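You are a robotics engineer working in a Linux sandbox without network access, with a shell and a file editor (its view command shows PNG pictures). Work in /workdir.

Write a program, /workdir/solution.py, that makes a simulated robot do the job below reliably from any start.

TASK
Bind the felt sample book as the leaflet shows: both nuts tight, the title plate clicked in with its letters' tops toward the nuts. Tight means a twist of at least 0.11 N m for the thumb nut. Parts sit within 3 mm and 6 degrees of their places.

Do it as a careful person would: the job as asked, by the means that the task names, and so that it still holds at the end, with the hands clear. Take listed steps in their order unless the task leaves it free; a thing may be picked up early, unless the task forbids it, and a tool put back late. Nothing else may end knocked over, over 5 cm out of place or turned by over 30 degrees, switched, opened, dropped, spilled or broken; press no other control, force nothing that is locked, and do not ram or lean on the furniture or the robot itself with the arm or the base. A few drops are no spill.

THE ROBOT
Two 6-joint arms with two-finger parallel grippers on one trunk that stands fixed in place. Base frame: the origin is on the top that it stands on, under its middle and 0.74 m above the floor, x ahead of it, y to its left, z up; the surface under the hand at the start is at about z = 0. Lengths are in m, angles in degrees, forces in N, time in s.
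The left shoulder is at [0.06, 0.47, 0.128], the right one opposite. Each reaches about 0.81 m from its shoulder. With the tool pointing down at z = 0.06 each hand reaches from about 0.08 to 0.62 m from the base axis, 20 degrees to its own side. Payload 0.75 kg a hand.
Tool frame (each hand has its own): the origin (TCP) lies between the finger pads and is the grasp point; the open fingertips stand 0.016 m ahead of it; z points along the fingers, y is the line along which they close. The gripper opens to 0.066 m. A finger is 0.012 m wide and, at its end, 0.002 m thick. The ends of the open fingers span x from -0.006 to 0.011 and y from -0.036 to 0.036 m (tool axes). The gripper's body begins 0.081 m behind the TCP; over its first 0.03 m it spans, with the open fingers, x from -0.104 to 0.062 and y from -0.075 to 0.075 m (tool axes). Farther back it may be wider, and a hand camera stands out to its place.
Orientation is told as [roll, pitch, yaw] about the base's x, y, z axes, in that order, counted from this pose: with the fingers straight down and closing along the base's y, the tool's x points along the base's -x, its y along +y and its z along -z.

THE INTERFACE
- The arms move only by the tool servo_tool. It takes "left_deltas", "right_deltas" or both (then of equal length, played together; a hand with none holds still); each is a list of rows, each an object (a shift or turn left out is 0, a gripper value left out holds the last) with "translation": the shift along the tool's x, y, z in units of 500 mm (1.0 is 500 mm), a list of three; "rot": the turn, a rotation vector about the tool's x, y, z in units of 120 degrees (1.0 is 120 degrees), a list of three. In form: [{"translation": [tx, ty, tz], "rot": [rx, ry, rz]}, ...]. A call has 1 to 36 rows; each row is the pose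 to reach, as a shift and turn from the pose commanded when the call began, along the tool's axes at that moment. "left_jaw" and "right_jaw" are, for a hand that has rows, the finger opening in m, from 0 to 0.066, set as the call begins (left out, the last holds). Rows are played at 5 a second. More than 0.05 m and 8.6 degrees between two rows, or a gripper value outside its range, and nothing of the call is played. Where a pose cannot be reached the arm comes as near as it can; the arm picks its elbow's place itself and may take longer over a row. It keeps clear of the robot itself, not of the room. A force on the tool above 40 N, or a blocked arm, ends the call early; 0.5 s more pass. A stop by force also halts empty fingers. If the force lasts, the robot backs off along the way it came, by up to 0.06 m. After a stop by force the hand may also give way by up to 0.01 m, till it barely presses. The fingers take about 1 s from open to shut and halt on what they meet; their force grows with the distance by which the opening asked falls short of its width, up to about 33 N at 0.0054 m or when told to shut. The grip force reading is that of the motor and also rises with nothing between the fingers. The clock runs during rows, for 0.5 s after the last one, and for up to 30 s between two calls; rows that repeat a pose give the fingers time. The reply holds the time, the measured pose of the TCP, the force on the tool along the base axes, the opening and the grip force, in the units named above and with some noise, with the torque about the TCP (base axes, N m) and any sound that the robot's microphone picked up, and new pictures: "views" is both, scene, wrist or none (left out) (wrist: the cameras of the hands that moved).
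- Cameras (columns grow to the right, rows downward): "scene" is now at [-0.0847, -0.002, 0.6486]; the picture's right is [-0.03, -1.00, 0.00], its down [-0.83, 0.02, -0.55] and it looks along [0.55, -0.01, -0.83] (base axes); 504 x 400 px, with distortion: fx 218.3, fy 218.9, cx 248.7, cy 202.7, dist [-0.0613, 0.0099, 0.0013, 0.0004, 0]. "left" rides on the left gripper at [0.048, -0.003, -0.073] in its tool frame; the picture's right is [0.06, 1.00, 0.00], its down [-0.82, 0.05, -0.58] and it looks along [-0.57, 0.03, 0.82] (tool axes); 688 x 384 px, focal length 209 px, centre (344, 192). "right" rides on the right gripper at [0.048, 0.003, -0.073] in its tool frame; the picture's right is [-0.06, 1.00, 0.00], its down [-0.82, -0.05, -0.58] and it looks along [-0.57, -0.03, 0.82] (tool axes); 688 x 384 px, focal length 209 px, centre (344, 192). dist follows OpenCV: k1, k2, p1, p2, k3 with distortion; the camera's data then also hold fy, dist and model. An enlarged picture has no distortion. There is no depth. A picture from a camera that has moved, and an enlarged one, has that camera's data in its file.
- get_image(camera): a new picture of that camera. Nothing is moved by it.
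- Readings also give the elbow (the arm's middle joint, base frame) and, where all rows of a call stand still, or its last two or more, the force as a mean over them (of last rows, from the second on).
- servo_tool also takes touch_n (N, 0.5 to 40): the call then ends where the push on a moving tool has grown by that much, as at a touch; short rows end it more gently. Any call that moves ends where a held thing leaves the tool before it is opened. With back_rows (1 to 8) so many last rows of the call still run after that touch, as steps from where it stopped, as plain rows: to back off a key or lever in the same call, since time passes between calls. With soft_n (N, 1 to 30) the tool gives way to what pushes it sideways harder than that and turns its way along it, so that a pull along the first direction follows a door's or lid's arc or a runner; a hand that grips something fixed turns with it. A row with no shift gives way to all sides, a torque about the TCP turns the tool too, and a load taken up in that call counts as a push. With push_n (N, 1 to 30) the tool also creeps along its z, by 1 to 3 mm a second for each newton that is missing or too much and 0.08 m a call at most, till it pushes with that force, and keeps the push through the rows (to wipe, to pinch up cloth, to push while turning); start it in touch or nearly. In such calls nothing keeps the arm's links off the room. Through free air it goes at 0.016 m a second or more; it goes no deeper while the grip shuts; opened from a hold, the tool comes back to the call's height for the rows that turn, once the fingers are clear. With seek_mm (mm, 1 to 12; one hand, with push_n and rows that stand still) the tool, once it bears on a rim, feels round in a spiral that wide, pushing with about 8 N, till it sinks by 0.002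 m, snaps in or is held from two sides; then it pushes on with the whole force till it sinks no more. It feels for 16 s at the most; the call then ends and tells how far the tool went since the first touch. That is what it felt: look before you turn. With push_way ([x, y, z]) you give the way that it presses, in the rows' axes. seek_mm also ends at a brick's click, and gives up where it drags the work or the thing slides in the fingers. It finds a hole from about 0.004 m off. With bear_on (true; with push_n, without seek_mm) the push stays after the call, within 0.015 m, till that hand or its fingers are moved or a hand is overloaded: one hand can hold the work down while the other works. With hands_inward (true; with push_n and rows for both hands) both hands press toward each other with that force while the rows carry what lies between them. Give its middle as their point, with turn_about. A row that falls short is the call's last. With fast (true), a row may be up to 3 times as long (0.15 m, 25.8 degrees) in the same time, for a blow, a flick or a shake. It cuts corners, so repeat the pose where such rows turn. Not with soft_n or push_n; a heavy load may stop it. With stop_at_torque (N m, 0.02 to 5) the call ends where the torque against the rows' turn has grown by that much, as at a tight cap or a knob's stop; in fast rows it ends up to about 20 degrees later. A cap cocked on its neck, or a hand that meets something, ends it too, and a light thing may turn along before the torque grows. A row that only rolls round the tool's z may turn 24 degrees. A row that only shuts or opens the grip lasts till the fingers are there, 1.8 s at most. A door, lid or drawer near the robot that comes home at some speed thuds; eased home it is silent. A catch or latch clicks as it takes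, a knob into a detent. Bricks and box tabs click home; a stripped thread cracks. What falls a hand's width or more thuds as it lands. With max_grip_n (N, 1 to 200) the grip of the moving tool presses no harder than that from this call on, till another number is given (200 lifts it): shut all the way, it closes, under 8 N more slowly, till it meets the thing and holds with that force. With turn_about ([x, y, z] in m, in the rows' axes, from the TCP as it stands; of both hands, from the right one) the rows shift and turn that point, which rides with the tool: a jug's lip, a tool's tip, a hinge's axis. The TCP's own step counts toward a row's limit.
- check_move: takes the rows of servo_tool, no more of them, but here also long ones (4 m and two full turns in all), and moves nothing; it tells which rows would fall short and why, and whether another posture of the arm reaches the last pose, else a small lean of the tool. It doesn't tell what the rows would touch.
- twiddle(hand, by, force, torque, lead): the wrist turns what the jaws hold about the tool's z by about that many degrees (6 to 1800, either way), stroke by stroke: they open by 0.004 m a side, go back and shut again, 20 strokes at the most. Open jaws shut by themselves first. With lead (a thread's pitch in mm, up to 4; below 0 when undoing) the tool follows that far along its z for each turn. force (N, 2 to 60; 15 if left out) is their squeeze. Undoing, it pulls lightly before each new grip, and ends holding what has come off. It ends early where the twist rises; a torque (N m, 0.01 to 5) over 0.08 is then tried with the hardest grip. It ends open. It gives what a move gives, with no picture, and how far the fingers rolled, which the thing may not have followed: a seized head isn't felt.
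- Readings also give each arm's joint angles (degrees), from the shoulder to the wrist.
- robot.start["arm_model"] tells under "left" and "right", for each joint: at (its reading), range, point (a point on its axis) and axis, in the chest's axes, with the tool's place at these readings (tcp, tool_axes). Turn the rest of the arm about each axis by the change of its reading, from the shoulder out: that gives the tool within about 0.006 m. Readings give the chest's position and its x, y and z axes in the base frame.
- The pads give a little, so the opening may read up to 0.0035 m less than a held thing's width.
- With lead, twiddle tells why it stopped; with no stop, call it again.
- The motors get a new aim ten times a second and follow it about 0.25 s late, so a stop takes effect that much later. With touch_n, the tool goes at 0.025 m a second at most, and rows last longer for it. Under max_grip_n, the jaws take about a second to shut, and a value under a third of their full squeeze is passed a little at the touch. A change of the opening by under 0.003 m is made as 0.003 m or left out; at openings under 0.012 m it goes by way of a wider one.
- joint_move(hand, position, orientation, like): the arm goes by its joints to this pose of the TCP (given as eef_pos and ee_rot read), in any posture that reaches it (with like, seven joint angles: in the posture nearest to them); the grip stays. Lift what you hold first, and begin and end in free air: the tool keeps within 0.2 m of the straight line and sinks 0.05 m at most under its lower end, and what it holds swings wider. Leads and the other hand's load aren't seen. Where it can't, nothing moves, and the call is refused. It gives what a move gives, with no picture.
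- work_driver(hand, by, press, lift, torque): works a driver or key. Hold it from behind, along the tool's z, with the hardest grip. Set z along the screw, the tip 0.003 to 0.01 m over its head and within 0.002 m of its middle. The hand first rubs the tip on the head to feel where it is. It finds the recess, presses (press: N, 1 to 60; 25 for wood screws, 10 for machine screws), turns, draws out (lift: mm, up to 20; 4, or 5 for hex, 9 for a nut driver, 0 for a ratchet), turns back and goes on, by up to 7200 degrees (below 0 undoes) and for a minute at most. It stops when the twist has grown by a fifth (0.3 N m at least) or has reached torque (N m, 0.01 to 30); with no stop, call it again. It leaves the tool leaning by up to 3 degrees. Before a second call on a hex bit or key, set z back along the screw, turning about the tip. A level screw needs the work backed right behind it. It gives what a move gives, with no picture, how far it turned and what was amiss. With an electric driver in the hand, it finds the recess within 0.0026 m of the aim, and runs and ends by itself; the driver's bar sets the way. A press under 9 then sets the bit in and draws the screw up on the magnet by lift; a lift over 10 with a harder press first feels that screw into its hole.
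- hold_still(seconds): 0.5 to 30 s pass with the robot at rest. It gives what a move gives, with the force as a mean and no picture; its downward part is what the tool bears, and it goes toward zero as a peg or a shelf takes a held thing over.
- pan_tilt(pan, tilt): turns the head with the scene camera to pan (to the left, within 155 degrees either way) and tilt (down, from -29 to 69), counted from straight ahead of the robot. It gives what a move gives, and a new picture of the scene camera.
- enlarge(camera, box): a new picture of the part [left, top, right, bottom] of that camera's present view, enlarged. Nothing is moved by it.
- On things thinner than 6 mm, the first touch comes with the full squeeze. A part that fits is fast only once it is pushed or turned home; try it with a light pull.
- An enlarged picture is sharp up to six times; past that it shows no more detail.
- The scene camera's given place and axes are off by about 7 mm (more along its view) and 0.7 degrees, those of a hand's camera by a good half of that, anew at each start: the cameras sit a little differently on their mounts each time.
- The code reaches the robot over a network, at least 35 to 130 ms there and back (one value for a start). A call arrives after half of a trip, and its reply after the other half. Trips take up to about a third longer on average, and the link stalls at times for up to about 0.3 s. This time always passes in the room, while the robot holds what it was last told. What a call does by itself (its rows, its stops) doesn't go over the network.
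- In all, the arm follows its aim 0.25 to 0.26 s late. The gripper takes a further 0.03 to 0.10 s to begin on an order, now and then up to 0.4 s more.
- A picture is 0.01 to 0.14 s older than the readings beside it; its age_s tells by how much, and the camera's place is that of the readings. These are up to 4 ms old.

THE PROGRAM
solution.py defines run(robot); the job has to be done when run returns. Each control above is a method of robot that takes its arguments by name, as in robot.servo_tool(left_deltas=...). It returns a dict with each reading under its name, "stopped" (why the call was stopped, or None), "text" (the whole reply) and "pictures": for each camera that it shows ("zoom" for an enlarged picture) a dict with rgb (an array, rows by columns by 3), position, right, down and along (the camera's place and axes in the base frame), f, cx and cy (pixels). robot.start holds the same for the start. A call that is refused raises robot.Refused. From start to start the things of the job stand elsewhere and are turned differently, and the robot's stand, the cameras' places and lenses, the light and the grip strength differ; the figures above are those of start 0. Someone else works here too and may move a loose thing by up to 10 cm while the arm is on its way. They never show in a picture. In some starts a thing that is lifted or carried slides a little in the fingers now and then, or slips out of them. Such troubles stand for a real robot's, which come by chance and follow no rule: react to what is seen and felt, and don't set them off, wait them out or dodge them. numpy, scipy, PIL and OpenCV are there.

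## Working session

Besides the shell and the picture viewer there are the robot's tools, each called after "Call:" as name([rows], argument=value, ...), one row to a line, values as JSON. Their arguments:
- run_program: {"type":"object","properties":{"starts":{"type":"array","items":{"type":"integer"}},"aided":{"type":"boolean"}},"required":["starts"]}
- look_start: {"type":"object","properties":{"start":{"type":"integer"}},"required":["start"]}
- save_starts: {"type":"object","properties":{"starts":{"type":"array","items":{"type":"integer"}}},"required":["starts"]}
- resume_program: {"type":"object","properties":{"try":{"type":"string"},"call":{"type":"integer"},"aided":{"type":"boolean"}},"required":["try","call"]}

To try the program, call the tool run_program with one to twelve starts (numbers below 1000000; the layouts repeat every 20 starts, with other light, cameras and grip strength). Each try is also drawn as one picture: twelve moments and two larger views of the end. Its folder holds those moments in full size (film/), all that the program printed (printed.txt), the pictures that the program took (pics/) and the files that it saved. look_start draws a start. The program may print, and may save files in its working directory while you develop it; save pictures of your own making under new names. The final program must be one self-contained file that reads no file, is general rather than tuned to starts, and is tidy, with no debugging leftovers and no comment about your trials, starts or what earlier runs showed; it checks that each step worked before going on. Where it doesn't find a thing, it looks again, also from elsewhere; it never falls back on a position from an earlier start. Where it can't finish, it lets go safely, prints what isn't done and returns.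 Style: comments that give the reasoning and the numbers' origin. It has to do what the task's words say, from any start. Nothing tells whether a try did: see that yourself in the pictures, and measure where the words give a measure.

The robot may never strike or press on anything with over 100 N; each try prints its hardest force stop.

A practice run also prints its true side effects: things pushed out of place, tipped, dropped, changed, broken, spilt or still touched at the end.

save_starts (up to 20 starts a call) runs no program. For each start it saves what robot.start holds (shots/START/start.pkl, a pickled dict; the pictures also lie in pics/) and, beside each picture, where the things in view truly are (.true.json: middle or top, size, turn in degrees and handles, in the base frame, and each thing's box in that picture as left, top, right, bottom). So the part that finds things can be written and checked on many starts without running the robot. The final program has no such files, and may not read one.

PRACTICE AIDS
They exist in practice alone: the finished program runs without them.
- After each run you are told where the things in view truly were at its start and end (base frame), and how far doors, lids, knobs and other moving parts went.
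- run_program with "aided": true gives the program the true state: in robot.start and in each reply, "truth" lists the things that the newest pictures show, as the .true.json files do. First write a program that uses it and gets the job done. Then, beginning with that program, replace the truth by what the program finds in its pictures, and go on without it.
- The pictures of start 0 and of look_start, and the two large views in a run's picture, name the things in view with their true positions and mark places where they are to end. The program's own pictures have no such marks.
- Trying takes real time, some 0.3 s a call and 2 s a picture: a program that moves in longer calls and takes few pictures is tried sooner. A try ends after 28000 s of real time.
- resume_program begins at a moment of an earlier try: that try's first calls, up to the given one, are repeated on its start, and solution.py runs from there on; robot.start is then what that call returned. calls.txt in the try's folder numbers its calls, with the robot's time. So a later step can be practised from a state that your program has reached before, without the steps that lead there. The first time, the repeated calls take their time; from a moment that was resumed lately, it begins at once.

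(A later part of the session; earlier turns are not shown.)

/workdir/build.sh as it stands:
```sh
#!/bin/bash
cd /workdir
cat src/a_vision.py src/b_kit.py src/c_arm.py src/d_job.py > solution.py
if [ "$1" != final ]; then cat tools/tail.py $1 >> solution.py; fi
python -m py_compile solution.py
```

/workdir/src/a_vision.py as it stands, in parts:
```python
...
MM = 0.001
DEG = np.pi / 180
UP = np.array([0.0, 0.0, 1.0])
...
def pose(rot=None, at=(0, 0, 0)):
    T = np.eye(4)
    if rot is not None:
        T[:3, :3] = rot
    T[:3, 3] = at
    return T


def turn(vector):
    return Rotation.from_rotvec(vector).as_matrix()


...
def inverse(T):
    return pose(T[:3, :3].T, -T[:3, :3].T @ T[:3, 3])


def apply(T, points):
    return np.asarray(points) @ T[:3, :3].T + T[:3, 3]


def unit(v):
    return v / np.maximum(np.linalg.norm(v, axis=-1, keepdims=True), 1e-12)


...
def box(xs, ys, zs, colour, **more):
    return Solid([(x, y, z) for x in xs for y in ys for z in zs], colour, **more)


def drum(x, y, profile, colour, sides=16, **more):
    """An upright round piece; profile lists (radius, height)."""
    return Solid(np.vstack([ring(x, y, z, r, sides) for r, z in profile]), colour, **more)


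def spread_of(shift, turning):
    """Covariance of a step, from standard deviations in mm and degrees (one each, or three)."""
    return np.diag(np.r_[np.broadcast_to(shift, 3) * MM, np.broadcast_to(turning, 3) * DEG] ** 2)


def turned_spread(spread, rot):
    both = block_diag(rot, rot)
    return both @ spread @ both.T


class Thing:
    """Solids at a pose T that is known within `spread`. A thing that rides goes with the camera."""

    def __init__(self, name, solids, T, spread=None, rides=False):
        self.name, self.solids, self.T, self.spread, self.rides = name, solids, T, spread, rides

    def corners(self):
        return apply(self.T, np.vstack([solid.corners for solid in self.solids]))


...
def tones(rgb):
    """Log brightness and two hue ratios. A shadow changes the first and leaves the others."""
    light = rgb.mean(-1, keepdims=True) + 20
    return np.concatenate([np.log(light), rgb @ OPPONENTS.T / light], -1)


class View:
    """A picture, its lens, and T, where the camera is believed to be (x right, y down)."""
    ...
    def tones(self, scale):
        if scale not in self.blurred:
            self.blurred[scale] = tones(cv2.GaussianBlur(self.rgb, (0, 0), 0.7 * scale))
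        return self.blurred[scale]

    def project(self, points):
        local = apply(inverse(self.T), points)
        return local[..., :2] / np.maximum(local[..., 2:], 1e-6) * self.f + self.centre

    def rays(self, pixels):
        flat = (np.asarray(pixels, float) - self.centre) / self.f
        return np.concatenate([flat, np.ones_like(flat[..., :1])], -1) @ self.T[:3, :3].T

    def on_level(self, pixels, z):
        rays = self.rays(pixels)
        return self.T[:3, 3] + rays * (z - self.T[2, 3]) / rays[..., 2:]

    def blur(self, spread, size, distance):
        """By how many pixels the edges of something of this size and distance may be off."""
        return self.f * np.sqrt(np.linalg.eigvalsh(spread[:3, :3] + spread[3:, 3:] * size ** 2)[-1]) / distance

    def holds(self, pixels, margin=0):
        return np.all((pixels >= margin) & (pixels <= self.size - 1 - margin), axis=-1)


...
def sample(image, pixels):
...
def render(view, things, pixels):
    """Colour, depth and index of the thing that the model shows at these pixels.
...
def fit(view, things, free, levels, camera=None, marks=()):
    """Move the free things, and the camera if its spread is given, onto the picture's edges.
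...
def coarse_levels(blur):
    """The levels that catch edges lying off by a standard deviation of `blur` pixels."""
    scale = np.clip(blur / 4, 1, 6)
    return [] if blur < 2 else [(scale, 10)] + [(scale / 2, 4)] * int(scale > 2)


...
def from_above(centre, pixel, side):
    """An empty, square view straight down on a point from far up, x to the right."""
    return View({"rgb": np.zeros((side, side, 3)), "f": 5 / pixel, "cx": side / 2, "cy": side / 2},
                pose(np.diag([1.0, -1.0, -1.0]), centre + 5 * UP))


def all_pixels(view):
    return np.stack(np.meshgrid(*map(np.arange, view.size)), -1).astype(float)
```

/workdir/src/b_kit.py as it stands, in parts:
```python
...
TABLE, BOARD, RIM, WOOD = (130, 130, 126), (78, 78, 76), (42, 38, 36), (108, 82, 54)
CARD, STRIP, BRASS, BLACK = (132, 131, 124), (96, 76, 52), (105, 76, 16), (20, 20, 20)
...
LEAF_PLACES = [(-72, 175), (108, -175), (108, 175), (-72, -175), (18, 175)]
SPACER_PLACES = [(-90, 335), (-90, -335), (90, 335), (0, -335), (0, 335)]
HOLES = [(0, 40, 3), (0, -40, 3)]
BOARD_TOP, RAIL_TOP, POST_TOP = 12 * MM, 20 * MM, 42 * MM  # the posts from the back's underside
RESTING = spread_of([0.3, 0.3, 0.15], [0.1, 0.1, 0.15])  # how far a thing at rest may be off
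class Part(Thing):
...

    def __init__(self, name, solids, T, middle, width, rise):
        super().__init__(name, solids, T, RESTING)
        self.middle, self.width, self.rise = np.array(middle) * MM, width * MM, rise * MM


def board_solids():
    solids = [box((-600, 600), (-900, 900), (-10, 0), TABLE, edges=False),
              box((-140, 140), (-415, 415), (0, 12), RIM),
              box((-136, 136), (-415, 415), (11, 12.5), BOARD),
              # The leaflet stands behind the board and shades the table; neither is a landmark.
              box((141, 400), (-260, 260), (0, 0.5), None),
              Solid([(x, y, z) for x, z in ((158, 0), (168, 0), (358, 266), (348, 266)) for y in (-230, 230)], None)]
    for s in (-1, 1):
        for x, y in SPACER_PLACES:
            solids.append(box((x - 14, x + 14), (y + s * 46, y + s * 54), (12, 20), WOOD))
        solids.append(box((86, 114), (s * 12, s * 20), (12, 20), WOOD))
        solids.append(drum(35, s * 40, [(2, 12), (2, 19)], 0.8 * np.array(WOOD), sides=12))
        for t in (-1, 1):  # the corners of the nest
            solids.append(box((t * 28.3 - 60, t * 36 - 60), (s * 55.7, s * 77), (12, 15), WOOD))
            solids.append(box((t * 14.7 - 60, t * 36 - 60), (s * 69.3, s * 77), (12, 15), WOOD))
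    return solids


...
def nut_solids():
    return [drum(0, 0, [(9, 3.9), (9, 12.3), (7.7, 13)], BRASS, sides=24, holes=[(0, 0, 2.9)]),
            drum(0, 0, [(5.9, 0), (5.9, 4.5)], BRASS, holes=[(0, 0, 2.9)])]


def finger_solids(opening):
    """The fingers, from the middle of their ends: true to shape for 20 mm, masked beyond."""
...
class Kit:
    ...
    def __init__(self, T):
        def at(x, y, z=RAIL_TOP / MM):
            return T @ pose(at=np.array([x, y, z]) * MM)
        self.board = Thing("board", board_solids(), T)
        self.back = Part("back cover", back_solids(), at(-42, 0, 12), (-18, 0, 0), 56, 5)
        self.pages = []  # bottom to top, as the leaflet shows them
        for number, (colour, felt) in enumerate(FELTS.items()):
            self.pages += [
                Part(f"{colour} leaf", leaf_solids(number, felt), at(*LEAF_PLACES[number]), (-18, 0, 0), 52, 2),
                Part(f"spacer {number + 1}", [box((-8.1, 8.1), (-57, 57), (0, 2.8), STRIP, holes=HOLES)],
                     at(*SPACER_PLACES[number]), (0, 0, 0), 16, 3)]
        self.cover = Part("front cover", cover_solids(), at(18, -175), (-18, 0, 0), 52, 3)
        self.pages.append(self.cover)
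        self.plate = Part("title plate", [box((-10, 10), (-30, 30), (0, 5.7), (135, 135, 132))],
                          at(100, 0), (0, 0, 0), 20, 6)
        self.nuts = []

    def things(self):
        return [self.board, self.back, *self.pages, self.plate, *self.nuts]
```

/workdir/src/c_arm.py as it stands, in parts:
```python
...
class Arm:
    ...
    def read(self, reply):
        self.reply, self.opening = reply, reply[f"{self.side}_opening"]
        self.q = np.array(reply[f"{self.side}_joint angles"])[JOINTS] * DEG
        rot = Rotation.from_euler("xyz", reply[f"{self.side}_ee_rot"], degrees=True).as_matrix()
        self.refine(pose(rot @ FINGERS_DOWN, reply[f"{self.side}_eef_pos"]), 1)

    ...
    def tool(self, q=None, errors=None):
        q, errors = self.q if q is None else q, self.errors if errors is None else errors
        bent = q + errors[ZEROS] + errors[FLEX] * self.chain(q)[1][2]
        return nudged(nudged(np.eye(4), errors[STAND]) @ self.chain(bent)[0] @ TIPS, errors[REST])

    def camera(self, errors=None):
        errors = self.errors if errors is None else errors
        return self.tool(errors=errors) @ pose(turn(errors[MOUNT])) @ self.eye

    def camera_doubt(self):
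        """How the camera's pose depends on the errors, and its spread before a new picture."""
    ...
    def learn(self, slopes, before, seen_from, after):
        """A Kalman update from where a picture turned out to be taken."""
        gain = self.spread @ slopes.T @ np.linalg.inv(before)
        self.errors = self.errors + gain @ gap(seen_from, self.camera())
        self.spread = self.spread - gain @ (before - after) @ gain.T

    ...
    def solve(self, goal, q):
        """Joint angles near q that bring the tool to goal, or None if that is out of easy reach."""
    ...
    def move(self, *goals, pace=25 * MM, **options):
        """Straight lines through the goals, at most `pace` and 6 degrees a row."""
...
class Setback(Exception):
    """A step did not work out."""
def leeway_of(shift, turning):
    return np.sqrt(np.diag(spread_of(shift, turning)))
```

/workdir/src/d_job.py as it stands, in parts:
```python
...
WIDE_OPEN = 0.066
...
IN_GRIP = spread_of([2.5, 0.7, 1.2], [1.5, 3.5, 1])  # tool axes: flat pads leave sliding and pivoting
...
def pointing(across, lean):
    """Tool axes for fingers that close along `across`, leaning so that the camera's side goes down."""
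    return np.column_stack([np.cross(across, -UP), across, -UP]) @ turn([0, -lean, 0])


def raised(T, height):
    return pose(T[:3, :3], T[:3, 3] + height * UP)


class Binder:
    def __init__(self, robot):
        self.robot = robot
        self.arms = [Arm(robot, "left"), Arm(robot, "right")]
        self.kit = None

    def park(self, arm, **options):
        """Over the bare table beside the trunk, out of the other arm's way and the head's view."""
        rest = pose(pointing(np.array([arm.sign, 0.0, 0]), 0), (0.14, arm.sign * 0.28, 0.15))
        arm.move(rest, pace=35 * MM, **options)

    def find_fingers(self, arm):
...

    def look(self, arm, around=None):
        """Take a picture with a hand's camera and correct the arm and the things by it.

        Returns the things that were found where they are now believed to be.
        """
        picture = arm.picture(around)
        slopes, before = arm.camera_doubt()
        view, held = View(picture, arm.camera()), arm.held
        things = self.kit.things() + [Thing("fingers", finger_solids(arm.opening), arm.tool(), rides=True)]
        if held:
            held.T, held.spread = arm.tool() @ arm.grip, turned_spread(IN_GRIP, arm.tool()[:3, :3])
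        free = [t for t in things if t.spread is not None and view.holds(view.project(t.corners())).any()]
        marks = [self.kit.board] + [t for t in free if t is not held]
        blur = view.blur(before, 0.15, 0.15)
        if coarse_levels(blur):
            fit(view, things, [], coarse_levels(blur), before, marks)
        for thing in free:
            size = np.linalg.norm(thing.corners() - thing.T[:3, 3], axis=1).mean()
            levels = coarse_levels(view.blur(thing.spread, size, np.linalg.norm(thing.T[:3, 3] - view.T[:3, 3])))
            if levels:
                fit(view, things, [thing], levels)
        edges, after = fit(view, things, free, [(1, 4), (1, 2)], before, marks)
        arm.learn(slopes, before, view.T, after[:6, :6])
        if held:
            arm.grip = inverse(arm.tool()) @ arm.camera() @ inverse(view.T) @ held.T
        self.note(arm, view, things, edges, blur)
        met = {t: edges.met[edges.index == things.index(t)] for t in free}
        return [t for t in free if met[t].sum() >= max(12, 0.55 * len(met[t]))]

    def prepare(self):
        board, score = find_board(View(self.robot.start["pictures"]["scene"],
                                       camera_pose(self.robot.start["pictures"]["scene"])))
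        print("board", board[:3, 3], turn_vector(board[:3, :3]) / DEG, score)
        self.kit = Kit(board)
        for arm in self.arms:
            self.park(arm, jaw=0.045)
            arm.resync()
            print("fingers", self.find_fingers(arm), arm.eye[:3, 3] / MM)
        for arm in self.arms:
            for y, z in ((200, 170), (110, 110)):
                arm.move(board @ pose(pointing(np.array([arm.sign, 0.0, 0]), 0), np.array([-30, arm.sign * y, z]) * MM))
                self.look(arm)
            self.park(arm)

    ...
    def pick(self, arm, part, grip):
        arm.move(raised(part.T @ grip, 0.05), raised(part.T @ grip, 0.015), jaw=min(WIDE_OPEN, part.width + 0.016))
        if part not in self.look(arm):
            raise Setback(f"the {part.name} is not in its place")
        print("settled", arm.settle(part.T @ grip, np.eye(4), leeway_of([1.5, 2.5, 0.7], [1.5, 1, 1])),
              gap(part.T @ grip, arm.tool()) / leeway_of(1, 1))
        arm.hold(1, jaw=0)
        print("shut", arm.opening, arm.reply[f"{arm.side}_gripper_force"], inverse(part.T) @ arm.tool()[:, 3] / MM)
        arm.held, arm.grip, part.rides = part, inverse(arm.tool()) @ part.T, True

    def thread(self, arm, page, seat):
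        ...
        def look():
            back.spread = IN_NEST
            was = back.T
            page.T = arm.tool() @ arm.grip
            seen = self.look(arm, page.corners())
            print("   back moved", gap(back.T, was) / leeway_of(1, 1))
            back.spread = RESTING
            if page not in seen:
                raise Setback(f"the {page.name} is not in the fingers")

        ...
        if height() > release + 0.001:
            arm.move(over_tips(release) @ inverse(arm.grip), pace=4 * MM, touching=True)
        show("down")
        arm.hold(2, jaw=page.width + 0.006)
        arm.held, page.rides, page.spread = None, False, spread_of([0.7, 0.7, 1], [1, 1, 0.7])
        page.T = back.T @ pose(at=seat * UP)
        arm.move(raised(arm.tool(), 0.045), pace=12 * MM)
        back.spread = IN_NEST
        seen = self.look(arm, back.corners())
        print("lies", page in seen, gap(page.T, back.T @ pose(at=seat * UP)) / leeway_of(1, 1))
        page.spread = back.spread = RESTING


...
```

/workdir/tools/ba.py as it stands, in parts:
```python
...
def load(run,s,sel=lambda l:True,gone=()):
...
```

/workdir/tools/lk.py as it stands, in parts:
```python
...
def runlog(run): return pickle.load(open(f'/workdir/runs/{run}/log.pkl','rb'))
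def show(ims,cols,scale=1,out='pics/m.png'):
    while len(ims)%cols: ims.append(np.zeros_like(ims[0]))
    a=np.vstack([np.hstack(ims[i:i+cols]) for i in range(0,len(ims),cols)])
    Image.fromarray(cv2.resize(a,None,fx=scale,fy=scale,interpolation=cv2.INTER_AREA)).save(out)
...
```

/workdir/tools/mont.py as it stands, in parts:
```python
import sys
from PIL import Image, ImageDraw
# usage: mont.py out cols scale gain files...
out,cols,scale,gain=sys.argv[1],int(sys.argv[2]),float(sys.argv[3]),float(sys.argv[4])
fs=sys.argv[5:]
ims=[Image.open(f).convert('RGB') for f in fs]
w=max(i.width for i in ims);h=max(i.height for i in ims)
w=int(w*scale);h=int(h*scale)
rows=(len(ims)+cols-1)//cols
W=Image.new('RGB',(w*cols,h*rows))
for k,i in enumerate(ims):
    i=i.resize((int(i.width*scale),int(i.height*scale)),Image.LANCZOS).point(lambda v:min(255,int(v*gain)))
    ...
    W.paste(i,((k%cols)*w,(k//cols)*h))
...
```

View /workdir/pics/m.png

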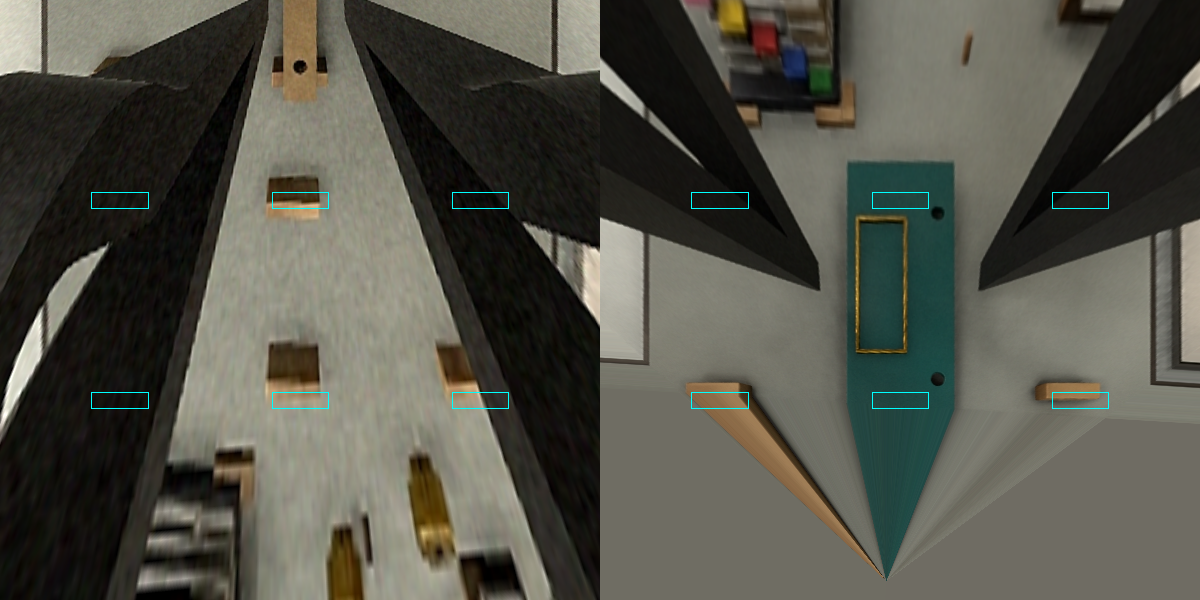

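```bash
cd /workdir; python - <<'E'
p='src/a_vision.py'; s=open(p).read()
s+='''

def unlike(seen, colour):
    """How badly tones match a colour, up to 9. Brightness counts least, as shadows change it."""
    return np.minimum(np.sum(((seen - tones(colour)) / [0.35, 0.13, 0.2]) ** 2, axis=-1), 9)


def likely_places(view, others, part, near):
    """Where the part, laid flat, would explain the picture better than the other things do.

    Gives up to three (point that its middle is seen against, yaw), the best first.
    """
    pixel = 1.5 * MM
    ground = from_above(near, pixel, 340)
    points = ground.on_level(all_pixels(ground), near[2])
    pixels = view.project(points)
    expected, depth, _ = render(view, others, pixels)
    usable = view.holds(pixels) & (np.isfinite(expected[..., 0]) | (depth > apply(inverse(view.T), points)[..., 2]))
    seen = sample(view.rgb, pixels) + 1
    seen = tones(seen * np.nanmedian((expected / seen)[usable], axis=0))  # takes out exposure and colour cast
    misfit = np.nan_to_num(unlike(seen, expected), nan=5)
    sketch = from_above(part.middle, pixel, 101)
    pattern = render(sketch, [Thing("", part.solids, np.eye(4))], all_pixels(sketch))[0]
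    colours = np.unique([solid.colour for solid in part.solids], axis=0)
    gains = [((misfit - unlike(seen, colour)) * usable).astype(np.float32) for colour in colours]
    masks = [np.isclose(pattern, colour, atol=1).all(-1).astype(np.float32) for colour in colours]
    yaws = np.arange(0, 360, 4)
    scores = np.array([sum(cv2.filter2D(gain, -1, cv2.warpAffine(mask, turning, mask.shape))
                           for gain, mask in zip(gains, masks))
                       for turning in (cv2.getRotationMatrix2D(tuple(sketch.centre), yaw, 1) for yaw in yaws.tolist())])
    best, found = scores.max(0) / np.sum(masks), []
    while len(found) < 3 and best.max() > 1.2:
        row, column = np.unravel_index(best.argmax(), best.shape)
        found.append((points[row, column], yaws[scores[:, row, column].argmax()] * DEG, best.max()))
        best[np.linalg.norm(points - points[row, column], axis=-1) < 0.8 * part.width] = 0
    return found


def recognise(view, others, part, place, yaw):
    """Try the ways in which the part may lie at that place. True if one meets the picture's edges."""
    eye, own = view.T[:3, 3], np.vstack([solid.corners for solid in part.solids]) - part.middle
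    footprint = view.project(place + own @ turn(UP * yaw).T)
    behind = eye[2] + view.rays(footprint)[:, 2] * render(view, others, footprint)[1]
    floors = np.unique(np.percentile(np.clip(behind, 0, 0.05), [10, 90], method="nearest").round(3))
    results = []
    for tilt, doubt in part.postures:
        rot = turn(UP * yaw) @ turn(tilt)
        for floor in floors:
            at = view.on_level(view.project(place), floor - (own @ rot[2]).min())
            part.T, part.spread = pose(rot, at - rot @ part.middle), doubt
            edges, after = fit(view, others + [part], [part], coarse_levels(view.blur(part)) + [(1, 4), (1, 3)])
            results.append((edges.met.sum() - (~edges.met).sum(), len(edges.met), part.T, after, tilt, floor))
        worth, count, part.T, after, *_ = max(results, key=lambda result: result[0])
        if worth > max(20, 0.8 * count):
            break
    part.spread, part.results = after, results
    return worth > max(12, 0.3 * count)


def clearance(one, other):
    """A lower bound for the distance between two things, from their solids' face planes."""
    between = inverse(one.T) @ other.T

    def beyond(solid, corners):
        return (corners @ solid.planes[:, :3].T + solid.planes[:, 3]).min(0).max()
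    return min(max(beyond(a, apply(between, b.corners)), beyond(b, apply(inverse(between), a.corners)))
               for a in one.solids for b in other.solids)
'''
s=s.replace('''    def blur(self, spread, size, distance):
        """By how many pixels the edges of something of this size and distance may be off."""
        return self.f * np.sqrt(np.linalg.eigvalsh(spread[:3, :3] + spread[3:, 3:] * size ** 2)[-1]) / distance
''','''    def blur(self, thing):
        """By how many pixels a thing's edges may be off."""
        size = np.linalg.norm(thing.corners() - thing.T[:3, 3], axis=1).mean()
        variance = np.linalg.eigvalsh(thing.spread[:3, :3] + thing.spread[3:, 3:] * size ** 2)[-1]
        return self.f * np.sqrt(variance) / np.linalg.norm(thing.T[:3, 3] - self.T[:3, 3])
''')
s=s.replace('''class Thing:
    """Solids''','''def at_least(spread, least):
    """The spread, widened wherever it is narrower than a diagonal one."""
    scale = np.sqrt(np.outer(np.diag(least), np.diag(least)))
    values, vectors = np.linalg.eigh(spread / scale)
    return (vectors * np.maximum(values, 1)) @ vectors.T * scale


class Thing:
    """Solids''')
open(p,'w').write(s)

p='src/b_kit.py'; s=open(p).read()
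s=s.replace('''        solids.append(box((86, 114)''','''        for x, y in LEAF_PLACES + [COVER_PLACE]:
            solids.append(box((x - 34.5, x - 8.5), (y + s * 41, y + s * 49), (12, 20), WOOD))
        solids.append(box((86, 114)''')
s=s.replace("SPACER_PLACES =","COVER_PLACE = (18, -175)\nSPACER_PLACES =").replace("at(18, -175)","at(*COVER_PLACE)")
s=s.replace('''    return [drum(0, 0, [(9, 3.9), (9, 12.3), (7.7, 13)], BRASS, sides=24, holes=[(0, 0, 2.9)]),
            drum(0, 0, [(5.9, 0), (5.9, 4.5)], BRASS, holes=[(0, 0, 2.9)])]
''','''    """The knurled head, the collar under it, and the bore's two dark mouths."""
    return [drum(0, 0, [(9, 3.9), (9, 12.3), (7.7, 13)], BRASS, sides=24), drum(0, 0, [(5.9, 0), (5.9, 4.5)], BRASS),
            *[drum(0, 0, [(2.9, z - 0.03), (2.9, z + 0.03)], (30, 22, 8)) for z in (0, 13)]]
''')
s=s.replace('''    def __init__(self, name, solids, T, middle, width, rise):
        super().__init__(name, solids, T, RESTING)
''','''    postures = [(np.zeros(3), spread_of([3, 3, 1], [1, 1, 3]))] + [
        (np.array([x, y, 0]) * DEG, spread_of(5, [6, 10, 4])) for x in (0, -14, 14) for y in (0, -25, 25)]

    def __init__(self, name, solids, T, middle, width, rise):
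        super().__init__(name, solids, T, RESTING)
''')
s=s.replace('''def board_solids():''','''class Nut(Part):
    postures = [(np.zeros(3), spread_of([3, 3, 0.2], 0.2)), (np.array([np.pi, 0, 0]), spread_of([3, 3, 0.2], 0.2))] + [
        (np.array([np.cos(way), np.sin(way), 0]) * tilt * DEG, spread_of([3, 3, 1], 12))
        for tilt in (90, 45, 135) for way in np.arange(10) * np.pi / 5]

    def __init__(self):
        super().__init__("thumb nut", nut_solids(), None, (0, 0, 8.1), 18, 13)


def board_solids():''')
s=s.replace("self.nuts = []","self.nuts = [Nut(), Nut()]  # they lie anywhere")
s=s.replace("return [self.board, self.back, *self.pages, self.plate, *self.nuts]","return [t for t in (self.board, self.back, *self.pages, self.plate, *self.nuts) if t.T is not None]")
open(p,'w').write(s)

p='src/d_job.py'; s=open(p).read()
a=s.index("    def look(self, arm, around=None):"); b=s.index("    def prepare(self):")
s=s[:a]+'''    def surroundings(self, arm):
        return self.kit.things() + [Thing("fingers", finger_solids(arm.opening), arm.tool(), rides=True)]

    def look(self, arm, around=None):
        """Take a picture with a hand's camera and correct the arm and the things by it.

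        The view's `found` lists the things whose edges are where they are now believed to be.
        """
        picture = arm.picture(around)
        slopes, before = arm.camera_doubt()
        view, things, held = View(picture, arm.camera()), self.surroundings(arm), arm.held
        if held:
            held.T, held.spread = arm.tool() @ arm.grip, turned_spread(IN_GRIP, arm.tool()[:3, :3])
        free = [t for t in things if t.spread is not None and view.holds(view.project(t.corners())).any()]
        marks = [self.kit.board] + [t for t in free if t is not held]
        # The landmarks lie about 0.15 m from the camera.
        blur = view.f * np.sqrt(np.linalg.eigvalsh(before[:3, :3] / 0.15 ** 2 + before[3:, 3:])[-1])
        if coarse_levels(blur):
            fit(view, things, [], coarse_levels(blur), before, marks)
        for thing in free:
            if coarse_levels(view.blur(thing)):
                fit(view, things, [thing], coarse_levels(view.blur(thing)))
        edges, after = fit(view, things, free, [(1, 4), (1, 2)], before, marks)
        arm.learn(slopes, before, view.T, after[:6, :6])
        if held:
            arm.grip = inverse(arm.tool()) @ arm.camera() @ inverse(view.T) @ held.T
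        self.note(arm, view, things, edges, blur)
        view.found = []
        for k, thing in enumerate(free, 1):
            met = edges.met[edges.index == things.index(thing)]
            if met.sum() >= max(12, 0.55 * len(met)):
                view.found.append(thing)
                thing.spread = at_least(after[6 * k:6 * k + 6, 6 * k:6 * k + 6], RESTING)
        return view

    def hover(self, spot, distance=0.09):
        """Point the nearer hand at a spot from above, leaning no more than its reach asks."""
        arm = min(self.arms, key=lambda arm: np.linalg.norm(spot - arm.points[0]))
        across = unit(np.cross(UP, spot - arm.points[0]))
        for lean in range(0, 50, 10):
            rot = pointing(across, lean * DEG)
            if arm.solve(pose(rot, spot - distance * rot[:, 2]), arm.q) is not None:
                self.travel(arm, pose(rot, spot - distance * rot[:, 2]), jaw=WIDE_OPEN)
                return arm
        return None

    def travel(self, arm, goal, **options):
        """Up, across above the posts, and down to the goal, with the other arm parked."""
        if self.working not in (None, arm):
            self.park(self.working)
        self.working, now = arm, arm.tool()
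        arm.move(*[raised(T, CRUISE - T[2, 3]) for T in (now, goal) if T[2, 3] < CRUISE], goal, **options)

    def find(self, part, near):
        """Look for a part: where it was last known, then over the whole board, nearest first."""
        part.T = None
        spots = apply(self.kit.board.T, [(x * MM, y * MM, RAIL_TOP) for x in (-110, 0, 110) for y in range(-300, 301, 100)])
        near = np.r_[near[:2], RAIL_TOP]
        for spot in [near, *sorted(spots, key=lambda spot: np.linalg.norm(spot - near))]:
            arm = self.hover(spot, 0.12)
            if arm is None:
                continue
            for place, _, score in likely_places(self.look(arm), self.surroundings(arm), part, spot):
                print("  candidate", place / MM, score)
                arm = self.hover(place, 0.06)
                if arm is None:
                    continue
                view = self.look(arm, place + 2 * (np.vstack([s.corners for s in part.solids]) - part.middle))
                others = self.surroundings(arm)
                for place, yaw, score in likely_places(view, others, part, place)[:1]:
                    ok = recognise(view, others, part, place, yaw)
                    print("  recognise", ok, score, part.T[:3, 3] / MM, part.T[:3, 2],
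                          [(int(r[0]), r[1], int(np.arccos(r[2][2, 2]) / DEG), float(r[5])) for r in sorted(part.results, key=lambda r: -r[0])[:5]])
                    if ok:
                        return
                    part.T = None
        raise Setback(f"the {part.name} is nowhere to be seen")

'''+s[b:]
s=s.replace("if part not in self.look(arm):","if part not in self.look(arm).found:").replace("seen = self.look(arm, page.corners())","seen = self.look(arm, page.corners()).found").replace("seen = self.look(arm, back.corners())","seen = self.look(arm, back.corners()).found")
s=s.replace("        self.kit = None\n","        self.kit = self.working = None\n")
s=s.replace("        arm.move(rest, pace=35 * MM, **options)\n","        now = arm.tool()\n        arm.move(raised(now, max(0, CRUISE - now[2, 3])), rest, pace=35 * MM, **options)\n        self.working = None\n")
s=s.replace("PAD =","CRUISE = 0.075  # the posts' tips stand 0.054 m high\nPAD =")
open(p,'w').write(s)
E
cat > /tmp/x4.py <<'E'
def _run(robot):
    b = Binder(robot); b.prepare()
    for n in b.kit.nuts:
        b.find(n, apply(b.kit.board.T, [0.06, 0, 0]))
        print("nut at", inverse(b.kit.board.T) @ n.T[:, 3] / MM, n.T[:3, 2], np.sqrt(np.diag(n.spread)) / leeway_of(1, 1))
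    b.checkpoint("found")
E
./build.sh /tmp/x4.py
```

```text
(no output)
```

Call:
run_program(starts=[10,4])

```text
start 10: the program ran to its end; ended at 81 s after 36 calls; force stops 1, the hardest at 47 N; side effects: felt leaflet is still touched; felt leaflet does not stay where it was left; picture: runs/019_start10/film.png
truly, at the start (base frame, m): green sample leaf middle [0.275, 0.214, 0.022], turned -90.0 degrees; spacer strip middle [0.275, 0.375, 0.022], turned -90.0 degrees; blue sample leaf middle [0.455, -0.136, 0.022], turned -90.0 degrees; spacer strip middle [0.365, 0.375, 0.022], turned -90.0 degrees; red sample leaf middle [0.455, 0.214, 0.022], turned -90.0 degrees; spacer strip middle [0.455, 0.375, 0.022], turned -90.0 degrees; yellow sample leaf middle [0.275, -0.136, 0.022], turned -90.0 degrees; spacer strip middle [0.275, -0.295, 0.022], turned -90.0 degrees; pink sample leaf middle [0.365, 0.214, 0.022], turned -90.0 degrees; spacer strip middle [0.365, -0.295, 0.022], turned -90.0 degrees; front cover middle [0.365, -0.131, 0.023], turned -90.0 degrees; thumb nut middle [0.524, -0.004, 0.011], turned 2.0 degrees; thumb nut middle [0.397, 0.106, 0.019], turned 5.0 degrees; title plate middle [0.465, 0.04, 0.023], turned -90.0 degrees; back cover middle [0.305, 0.04, 0.033], turned -90.0 degrees; sample book kit board middle [0.365, 0.04, 0.01], turned -90.0 degrees
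truly, at the end (base frame, m): green sample leaf middle [0.275, 0.214, 0.022], turned -90.0 degrees; blue sample leaf middle [0.455, -0.136, 0.022], turned -90.0 degrees; spacer strip middle [0.365, 0.375, 0.022], turned -90.0 degrees; red sample leaf middle [0.455, 0.214, 0.022], turned -90.0 degrees; spacer strip middle [0.455, 0.375, 0.022], turned -90.0 degrees; yellow sample leaf middle [0.275, -0.136, 0.022], turned -90.0 degrees; spacer strip middle [0.275, -0.295, 0.022], turned -90.0 degrees; pink sample leaf middle [0.365, 0.214, 0.022], turned -90.0 degrees; spacer strip middle [0.365, -0.295, 0.022], turned -90.0 degrees; front cover middle [0.365, -0.131, 0.023], turned -90.0 degrees; thumb nut middle [0.529, -0.003, 0.007], turned -2.0 degrees; thumb nut middle [0.397, 0.106, 0.019], turned 5.0 degrees; title plate middle [0.465, 0.04, 0.023], turned -90.0 degrees; leaflet middle [0.672, 0.046, 0.143], turned -90.0 degrees; back cover middle [0.305, 0.04, 0.033], turned -90.0 degrees; sample book kit board middle [0.365, 0.04, 0.01], turned -90.0 degrees
1), (1, 1, 89, 0.001), (1, 1, 89, 0.011), (1, 5, 93, 0.001), (0, 0, 90, 0.001)]
  look 9 call 30 left blur 1.4 met 0.99 of 398 back cover:71/75 thumb nut:19/19
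  look 10 call 33 right blur 1.7 met 0.94 of 252 back cover:38/41 thumb nut:8/8
  candidate [ 730.25 -262.25   20.  ] 7.302133
  STOPPED 34 servo_tool stopped in row 13 (right hand): the force on the tool passed its limit at 47 N (the readings are from after the stop); the commanded pose is now the measured one
solution.py:1091: RuntimeWarning: Mean of empty slice.
  print(f"  look {n} call {len(_LOG)} {arm.side} blur {blur:.1f} met {edges.met.mean():.2f} of {len(edges.met)}",
  ret = ret.dtype.type(ret / rcount)
  look 11 call 35 right blur 6.6 met nan of 0 back cover:0/0 thumb nut:0/0
  candidate [ 727.25 -301.25   20.  ] 7.292553
in run
    _run(_Logged(robot))
    ~~~~^^^^^^^^^^^^^^^^
  File "solution.py", line 1142, in _run
    b.find(n, apply(b.kit.board.T, [0.06, 0, 0]))
    ~~~~~~^^^^^^^^^^^^^^^^^^^^^^^^^^^^^^^^^^^^^^^
  File "solution.py", line 949, in find
    arm = self.hover(place, 0.06)
  File "solution.py", line 927, in hover
    self.travel(arm, pose(rot, spot - distance * rot[:, 2]), jaw=WIDE_OPEN)
    ~~~~~~~~~~~^^^^^^^^^^^^^^^^^^^^^^^^^^^^^^^^^^^^^^^^^^^^^^^^^^^^^^^^^^^^
  File "solution.py", line 936, in travel
    arm.move(*[raised(T, CRUISE - T[2, 3]) for T in (now, goal) if T[2, 3] < CRUISE], goal, **options)
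    ~~~~~~~~^^^^^^^^^^^^^^^^^^^^^^^^^^^^^^^^^^^^^^^^^^^^^^^^^^^^^^^^^^^^^^^^^^^^^^^^^^^^^^^^^^^^^^^^^^
  File "solution.py", line 782, in move
    return self.follow(path[1:], **options)
           ~~~~~~~~~~~^^^^^^^^^^^^^^^^^^^^^
  File "solution.py", line 1126, in _logged_follow
    r = _follow(self, path, touching, **o)
  File "solution.py", line 763, in follow
    self.play(aims, **options)
    ~~~~~~~~~^^^^^^^^^^^^^^^^^
  File "solution.py", line 731, in play
    self.read(self.robot.servo_tool(**options))
              ~~~~~~~~~~~~~~~~~~~~~^^^^^^^^^^^
  File "solution.py", line 1101, in call
    r = getattr(s._r, name)(**k)
           ~~~~~~~~~~~~^^
Refused: row 1 steps farther than a row can; nothing moved

real 52 cpu 20

start 4: the program ran to its end; ended at 84 s after 38 calls; force stops 1, the hardest at 46 N; side effects: felt leaflet is still touched; picture: runs/019_start4/film.png
truly, at the start (base frame, m): green sample leaf middle [0.275, 0.214, 0.022], turned -90.0 degrees; spacer strip middle [0.275, 0.375, 0.022], turned -90.0 degrees; blue sample leaf middle [0.455, -0.136, 0.022], turned -90.0 degrees; spacer strip middle [0.365, 0.375, 0.022], turned -90.0 degrees; red sample leaf middle [0.455, 0.214, 0.022], turned -90.0 degrees; spacer strip middle [0.455, 0.375, 0.022], turned -90.0 degrees; yellow sample leaf middle [0.275, -0.136, 0.022], turned -90.0 degrees; spacer strip middle [0.275, -0.295, 0.022], turned -90.0 degrees; pink sample leaf middle [0.365, 0.214, 0.022], turned -90.0 degrees; spacer strip middle [0.365, -0.295, 0.022], turned -90.0 degrees; front cover middle [0.365, -0.131, 0.023], turned -90.0 degrees; thumb nut middle [0.503, 0.069, 0.019], turned 41.0 degrees; thumb nut middle [0.361, 0.05, 0.019], turned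 50.0 degrees; title plate middle [0.465, 0.04, 0.023], turned -90.0 degrees; back cover middle [0.305, 0.04, 0.033], turned -90.0 degrees; sample book kit board middle [0.365, 0.04, 0.01], turned -90.0 degrees
truly, at the end (base frame, m): green sample leaf middle [0.275, 0.214, 0.022], turned -90.0 degrees; spacer strip middle [0.275, 0.375, 0.022], turned -90.0 degrees; blue sample leaf middle [0.455, -0.136, 0.022], turned -90.0 degrees; red sample leaf middle [0.455, 0.214, 0.022], turned -90.0 degrees; spacer strip middle [0.455, 0.375, 0.022], turned -90.0 degrees; yellow sample leaf middle [0.275, -0.136, 0.022], turned -90.0 degrees; spacer strip middle [0.275, -0.295, 0.022], turned -90.0 degrees; pink sample leaf middle [0.365, 0.214, 0.022], turned -90.0 degrees; spacer strip middle [0.365, -0.295, 0.022], turned -90.0 degrees; front cover middle [0.365, -0.131, 0.023], turned -90.0 degrees; thumb nut middle [0.503, 0.069, 0.019], turned 41.0 degrees; thumb nut middle [0.361, 0.05, 0.019], turned 50.0 degrees; title plate middle [0.465, 0.04, 0.023], turned -90.0 degrees; leaflet middle [0.675, 0.018, 0.145], turned -90.0 degrees; back cover middle [0.305, 0.04, 0.033], turned -90.0 degrees; sample book kit board middle [0.365, 0.04, 0.01], turned -90.0 degrees
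cognise False 5.1662474 [475.86  64.92  13.03] [0. 0. 1.] [(8, 36, 0, 0.013), (5, 5, 97, 0.001), (3, 5, 87, 0.001), (3, 15, 43, 0.001), (3, 13, 38, 0.001)]
  look 12 call 35 right blur 3.0 met 0.90 of 231 back cover:38/45 thumb nut:12/16
  candidate [ 702.25 -294.25   20.  ] 7.0661883
  STOPPED 36 servo_tool stopped in row 14 (right hand): the force on the tool passed its limit at 46 N (the readings are from after the stop); the commanded pose is now the measured one
solution.py:1091: RuntimeWarning: Mean of empty slice.
  print(f"  look {n} call {len(_LOG)} {arm.side} blur {blur:.1f} met {edges.met.mean():.2f} of {len(edges.met)}",
  ret = ret.dtype.type(ret / rcount)
  look 13 call 37 right blur 9.0 met nan of 0 back cover:0/0 thumb nut:0/0
  candidate [ 702.25 -259.75   20.  ] 6.7880607
in run
    _run(_Logged(robot))
    ~~~~^^^^^^^^^^^^^^^^
  File "solution.py", line 1142, in _run
    b.find(n, apply(b.kit.board.T, [0.06, 0, 0]))
    ~~~~~~^^^^^^^^^^^^^^^^^^^^^^^^^^^^^^^^^^^^^^^
  File "solution.py", line 949, in find
    arm = self.hover(place, 0.06)
  File "solution.py", line 927, in hover
    self.travel(arm, pose(rot, spot - distance * rot[:, 2]), jaw=WIDE_OPEN)
    ~~~~~~~~~~~^^^^^^^^^^^^^^^^^^^^^^^^^^^^^^^^^^^^^^^^^^^^^^^^^^^^^^^^^^^^
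  File "solution.py", line 936, in travel
    arm.move(*[raised(T, CRUISE - T[2, 3]) for T in (now, goal) if T[2, 3] < CRUISE], goal, **options)
    ~~~~~~~~^^^^^^^^^^^^^^^^^^^^^^^^^^^^^^^^^^^^^^^^^^^^^^^^^^^^^^^^^^^^^^^^^^^^^^^^^^^^^^^^^^^^^^^^^^
  File "solution.py", line 782, in move
    return self.follow(path[1:], **options)
           ~~~~~~~~~~~^^^^^^^^^^^^^^^^^^^^^
  File "solution.py", line 1126, in _logged_follow
    r = _follow(self, path, touching, **o)
  File "solution.py", line 763, in follow
    self.play(aims, **options)
    ~~~~~~~~~^^^^^^^^^^^^^^^^^
  File "solution.py", line 731, in play
    self.read(self.robot.servo_tool(**options))
              ~~~~~~~~~~~~~~~~~~~~~^^^^^^^^^^^
  File "solution.py", line 1101, in call
    r = getattr(s._r, name)(**k)
           ~~~~~~~~~~~~^^
Refused: row 1 steps farther than a row can; nothing moved

real 65 cpu 32
```

```bash
cd /workdir; grep -vE "^ +(File|~|\^|return|self|arm|r =|raise|_run|b\.)" runs/019_start10/printed.txt | cut -c1-220 | head -32; grep -E "cand|recog|nut at" runs/019_start4/printed.txt | cut -c1-220;  python tools/mont.py pics/m.png 3 0.55 1 runs/019_start10/look0{04,05,06,07,08,10}.jpg runs/019_start4/look0{07,09,11}.jpg
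```

```text
board [0.37 0.03 0.  ] [0. 0. 0.] 0.61431473
fingers 0.9743589743589743 [ 53.97  -5.03 -96.04]
fingers 0.9875 [ 44.68   0.32 -84.69]
  look 0 call 8 left blur 26.6 met 0.99 of 537 back cover:36/38
  look 1 call 10 left blur 3.3 met 0.99 of 517 back cover:40/43
  look 2 call 13 right blur 27.6 met 0.99 of 471 back cover:29/31
  look 3 call 15 right blur 3.6 met 0.99 of 521 back cover:35/36
  look 4 call 18 left blur 3.0 met 0.98 of 332 back cover:44/49
  candidate [399.75  98.75  20.  ] 5.965878
  look 5 call 20 left blur 4.0 met 0.85 of 48 back cover:5/9
  recognise True 6.3713818 [398.09  98.25  12.91] [-0.  0.  1.] [(42, 64, 0, 0.013), (25, 67, 179, 0.013), (9, 65, 41, 0.013), (6, 64, 54, 0.013), (5, 57, 87, 0.013)]
nut at [  32.09   66.25   12.91 1000.  ] [-0.  0.  1.] [0.07 0.07 0.19 0.2  0.2  0.2 ]
  look 6 call 22 left blur 1.4 met 0.97 of 346 back cover:42/48 thumb nut:19/23
  look 7 call 24 left blur 1.6 met 0.96 of 231 back cover:12/12 thumb nut:0/0
  candidate [518.75  -7.75  20.  ] 1.5820705
  look 8 call 27 right blur 11.0 met 0.84 of 176 back cover:0/0 thumb nut:0/0
  recognise False 2.3568158 [512.19 -10.43  20.1 ] [ 0.92 -0.39 -0.03] [(3, 5, 91, 0.011), (1, 1, 89, 0.001), (1, 1, 89, 0.011), (1, 5, 93, 0.001), (0, 0, 90, 0.001)]
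  look 9 call 30 left blur 1.4 met 0.99 of 398 back cover:71/75 thumb nut:19/19
  look 10 call 33 right blur 1.7 met 0.94 of 252 back cover:38/41 thumb nut:8/8
  candidate [ 730.25 -262.25   20.  ] 7.302133
  STOPPED 34 servo_tool stopped in row 13 (right hand): the force on the tool passed its limit at 47 N (the readings are from after the stop); the commanded pose is now the measured one
solution.py:1091: RuntimeWarning: Mean of empty slice.
  print(f"  look {n} call {len(_LOG)} {arm.side} blur {blur:.1f} met {edges.met.mean():.2f} of {len(edges.met)}",
numpy/_core/_methods.py:144: RuntimeWarning: invalid value encountered in scalar divide
  ret = ret.dtype.type(ret / rcount)
  look 11 call 35 right blur 6.6 met nan of 0 back cover:0/0 thumb nut:0/0
  candidate [ 727.25 -301.25   20.  ] 7.292553
in run
Refused: row 1 steps farther than a row can; nothing moved

real 52 cpu 20
  candidate [334.25  45.75  20.  ] 7.2903256
  recognise True 6.1872687 [334.1  46.2  12.9] [-0.  0.  1.] [(31, 67, 0, 0.013), (11, 69, 179, 0.013), (3, 63, 28, 0.013), (1, 65, 54, 0.013), (0, 62, 77, 0.013)]
nut at [  -3.9   10.2   12.9 1000. ] [-0.  0.  1.] [0.07 0.08 0.19 0.2  0.2  0.2 ]
  candidate [476.75  65.25  20.  ] 3.7891023
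  recognise False 5.203973 [475.85  64.96  13.02] [0. 0. 1.] [(12, 38, 0, 0.013), (5, 5, 87, 0.001), (4, 40, 138, 0.013), (3, 15, 39, 0.001), (1, 17, 0, 0.001)]
  candidate [475.75  65.25  20.  ] 4.6899877
  recognise False 4.9317975 [475.83  65.13  13.03] [0. 0. 1.] [(9, 39, 0, 0.013), (6, 40, 179, 0.013), (4, 16, 45, 0.001), (4, 14, 35, 0.001), (3, 5, 89, 0.001)]
  candidate [475.25  65.25  20.  ] 2.1856117
  recognise False 5.1662474 [475.86  64.92  13.03] [0. 0. 1.] [(8, 36, 0, 0.013), (5, 5, 97, 0.001), (3, 5, 87, 0.001), (3, 15, 43, 0.001), (3, 13, 38, 0.001)]
  candidate [ 702.25 -294.25   20.  ] 7.0661883
  candidate [ 702.25 -259.75   20.  ] 6.7880607
```

View /workdir/pics/m.png

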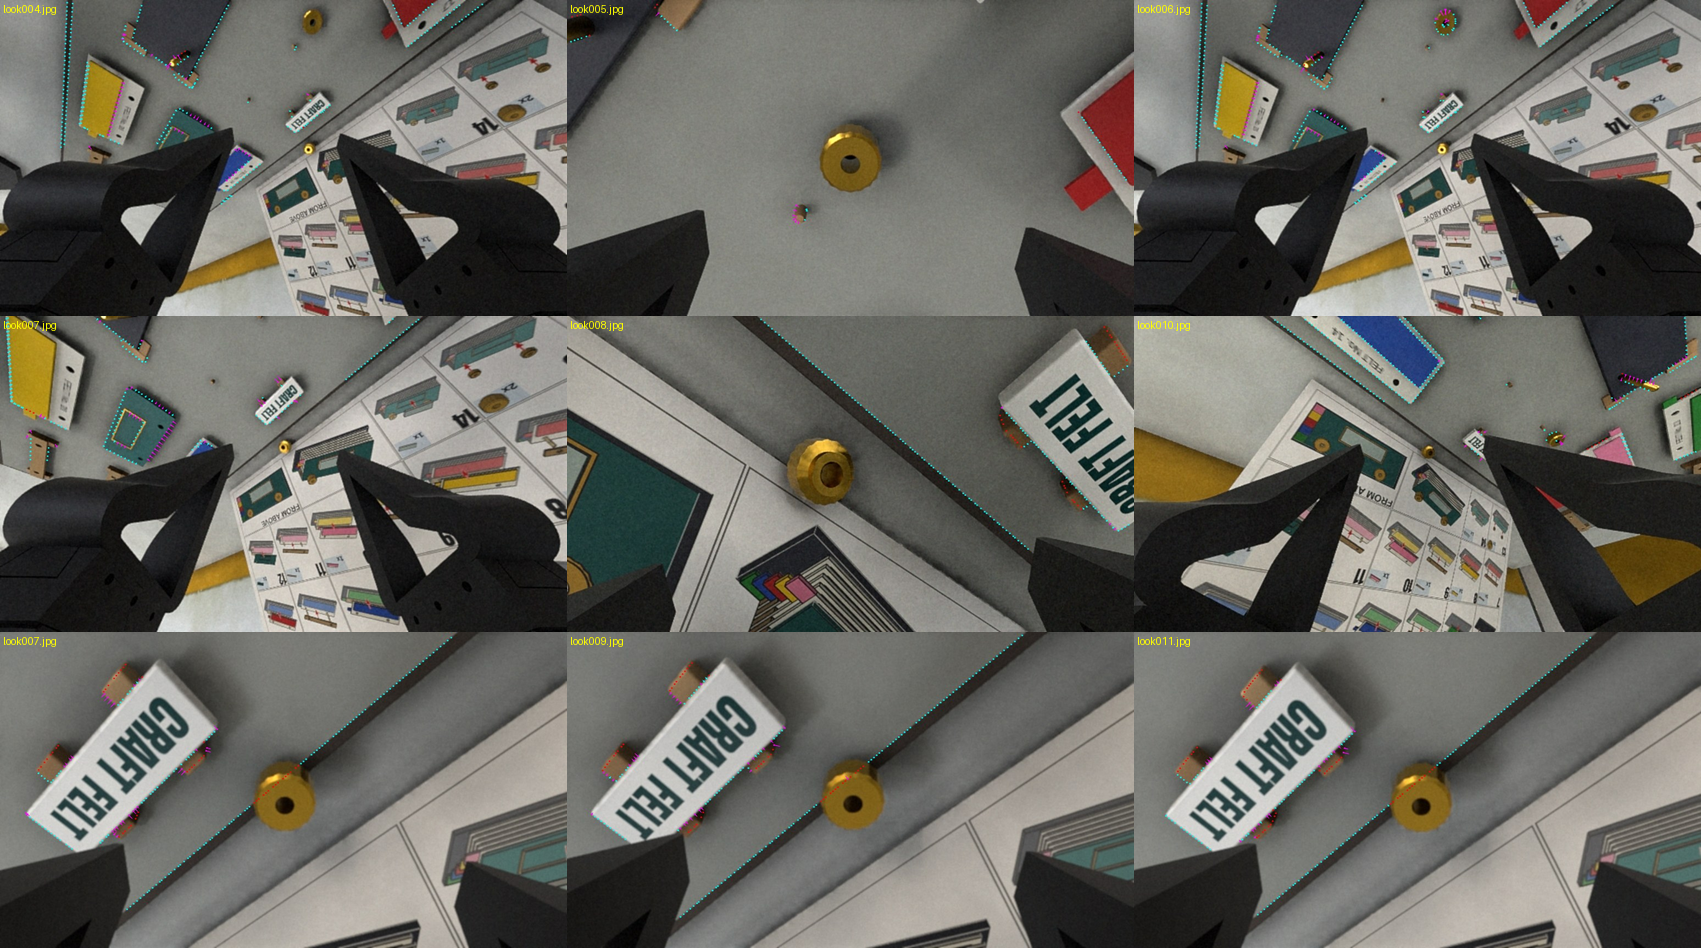

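```bash
cd /workdir; cat > /tmp/q.py <<'E'
import sys; sys.path.insert(0,'tools')
from lk import *
for s in range(20):
    d={}
    for f in glob.glob(f'shots/{s}/pics/*.true.json'):
        for t in json.load(open(f))['things']: d[t['name']]=t
    b=np.array(d['sample book kit board']['centre'])
    l=[t for n,t in d.items() if 'leaflet' in n]
    print(s,b[:2],[( (np.array(t['centre'])-b*[1,1,0])*1000, t['size'],t['yaw'],t['tilt'],t['foot_top_z']) for t in l])
ims=[]
for run,i in (('019_start10',8),('019_start10',5),('019_start4',7)):
    L=runlog(run); fs=sorted(f for f in glob.glob(f'runs/{run}/pics/*.png') if 'scene' not in f)[-len(L['looks']):]
    im=picture(fs[i])['rgb']; h=tones(im.astype('f4'))[...,2]>0.7
    y,x=np.median(np.argwhere(h[100:280,250:450]),axis=0).astype(int)+[100,250]
    ims.append(cv2.resize(np.clip(im[y-60:y+60,x-60:x+60]*1.7,0,255).astype('u1'),None,fx=3.5,fy=3.5,interpolation=cv2.INTER_CUBIC))
    print(im[y+58,x],im[y-58,x],im[y,x+58],im[y,x-58])
show(ims,3)
E
python /tmp/q.py
```

```text
0 [ 0.36 -0.01] []
1 [ 0.36 -0.01] []
2 [ 0.36 -0.01] []
3 [ 0.36 -0.01] []
4 [0.36 0.04] []
5 [ 0.36 -0.01] []
6 [ 0.36 -0.06] []
7 [ 0.36 -0.01] []
8 [ 0.36 -0.01] []
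9 [ 0.36 -0.01] []
10 [0.36 0.04] []
11 [0.36 0.04] []
12 [ 0.36 -0.01] []
13 [ 0.36 -0.01] []
14 [ 0.36 -0.06] []
15 [0.32 0.04] []
16 [ 0.36 -0.01] []
17 [ 0.36 -0.06] []
18 [0.36 0.04] []
19 [ 0.36 -0.01] []
[89 88 83] [48 46 43] [47 49 44] [87 85 81]
[80 81 77] [68 67 65] [56 54 53] [79 79 76]
[75 76 75] [57 58 55] [71 71 69] [64 67 66]
```

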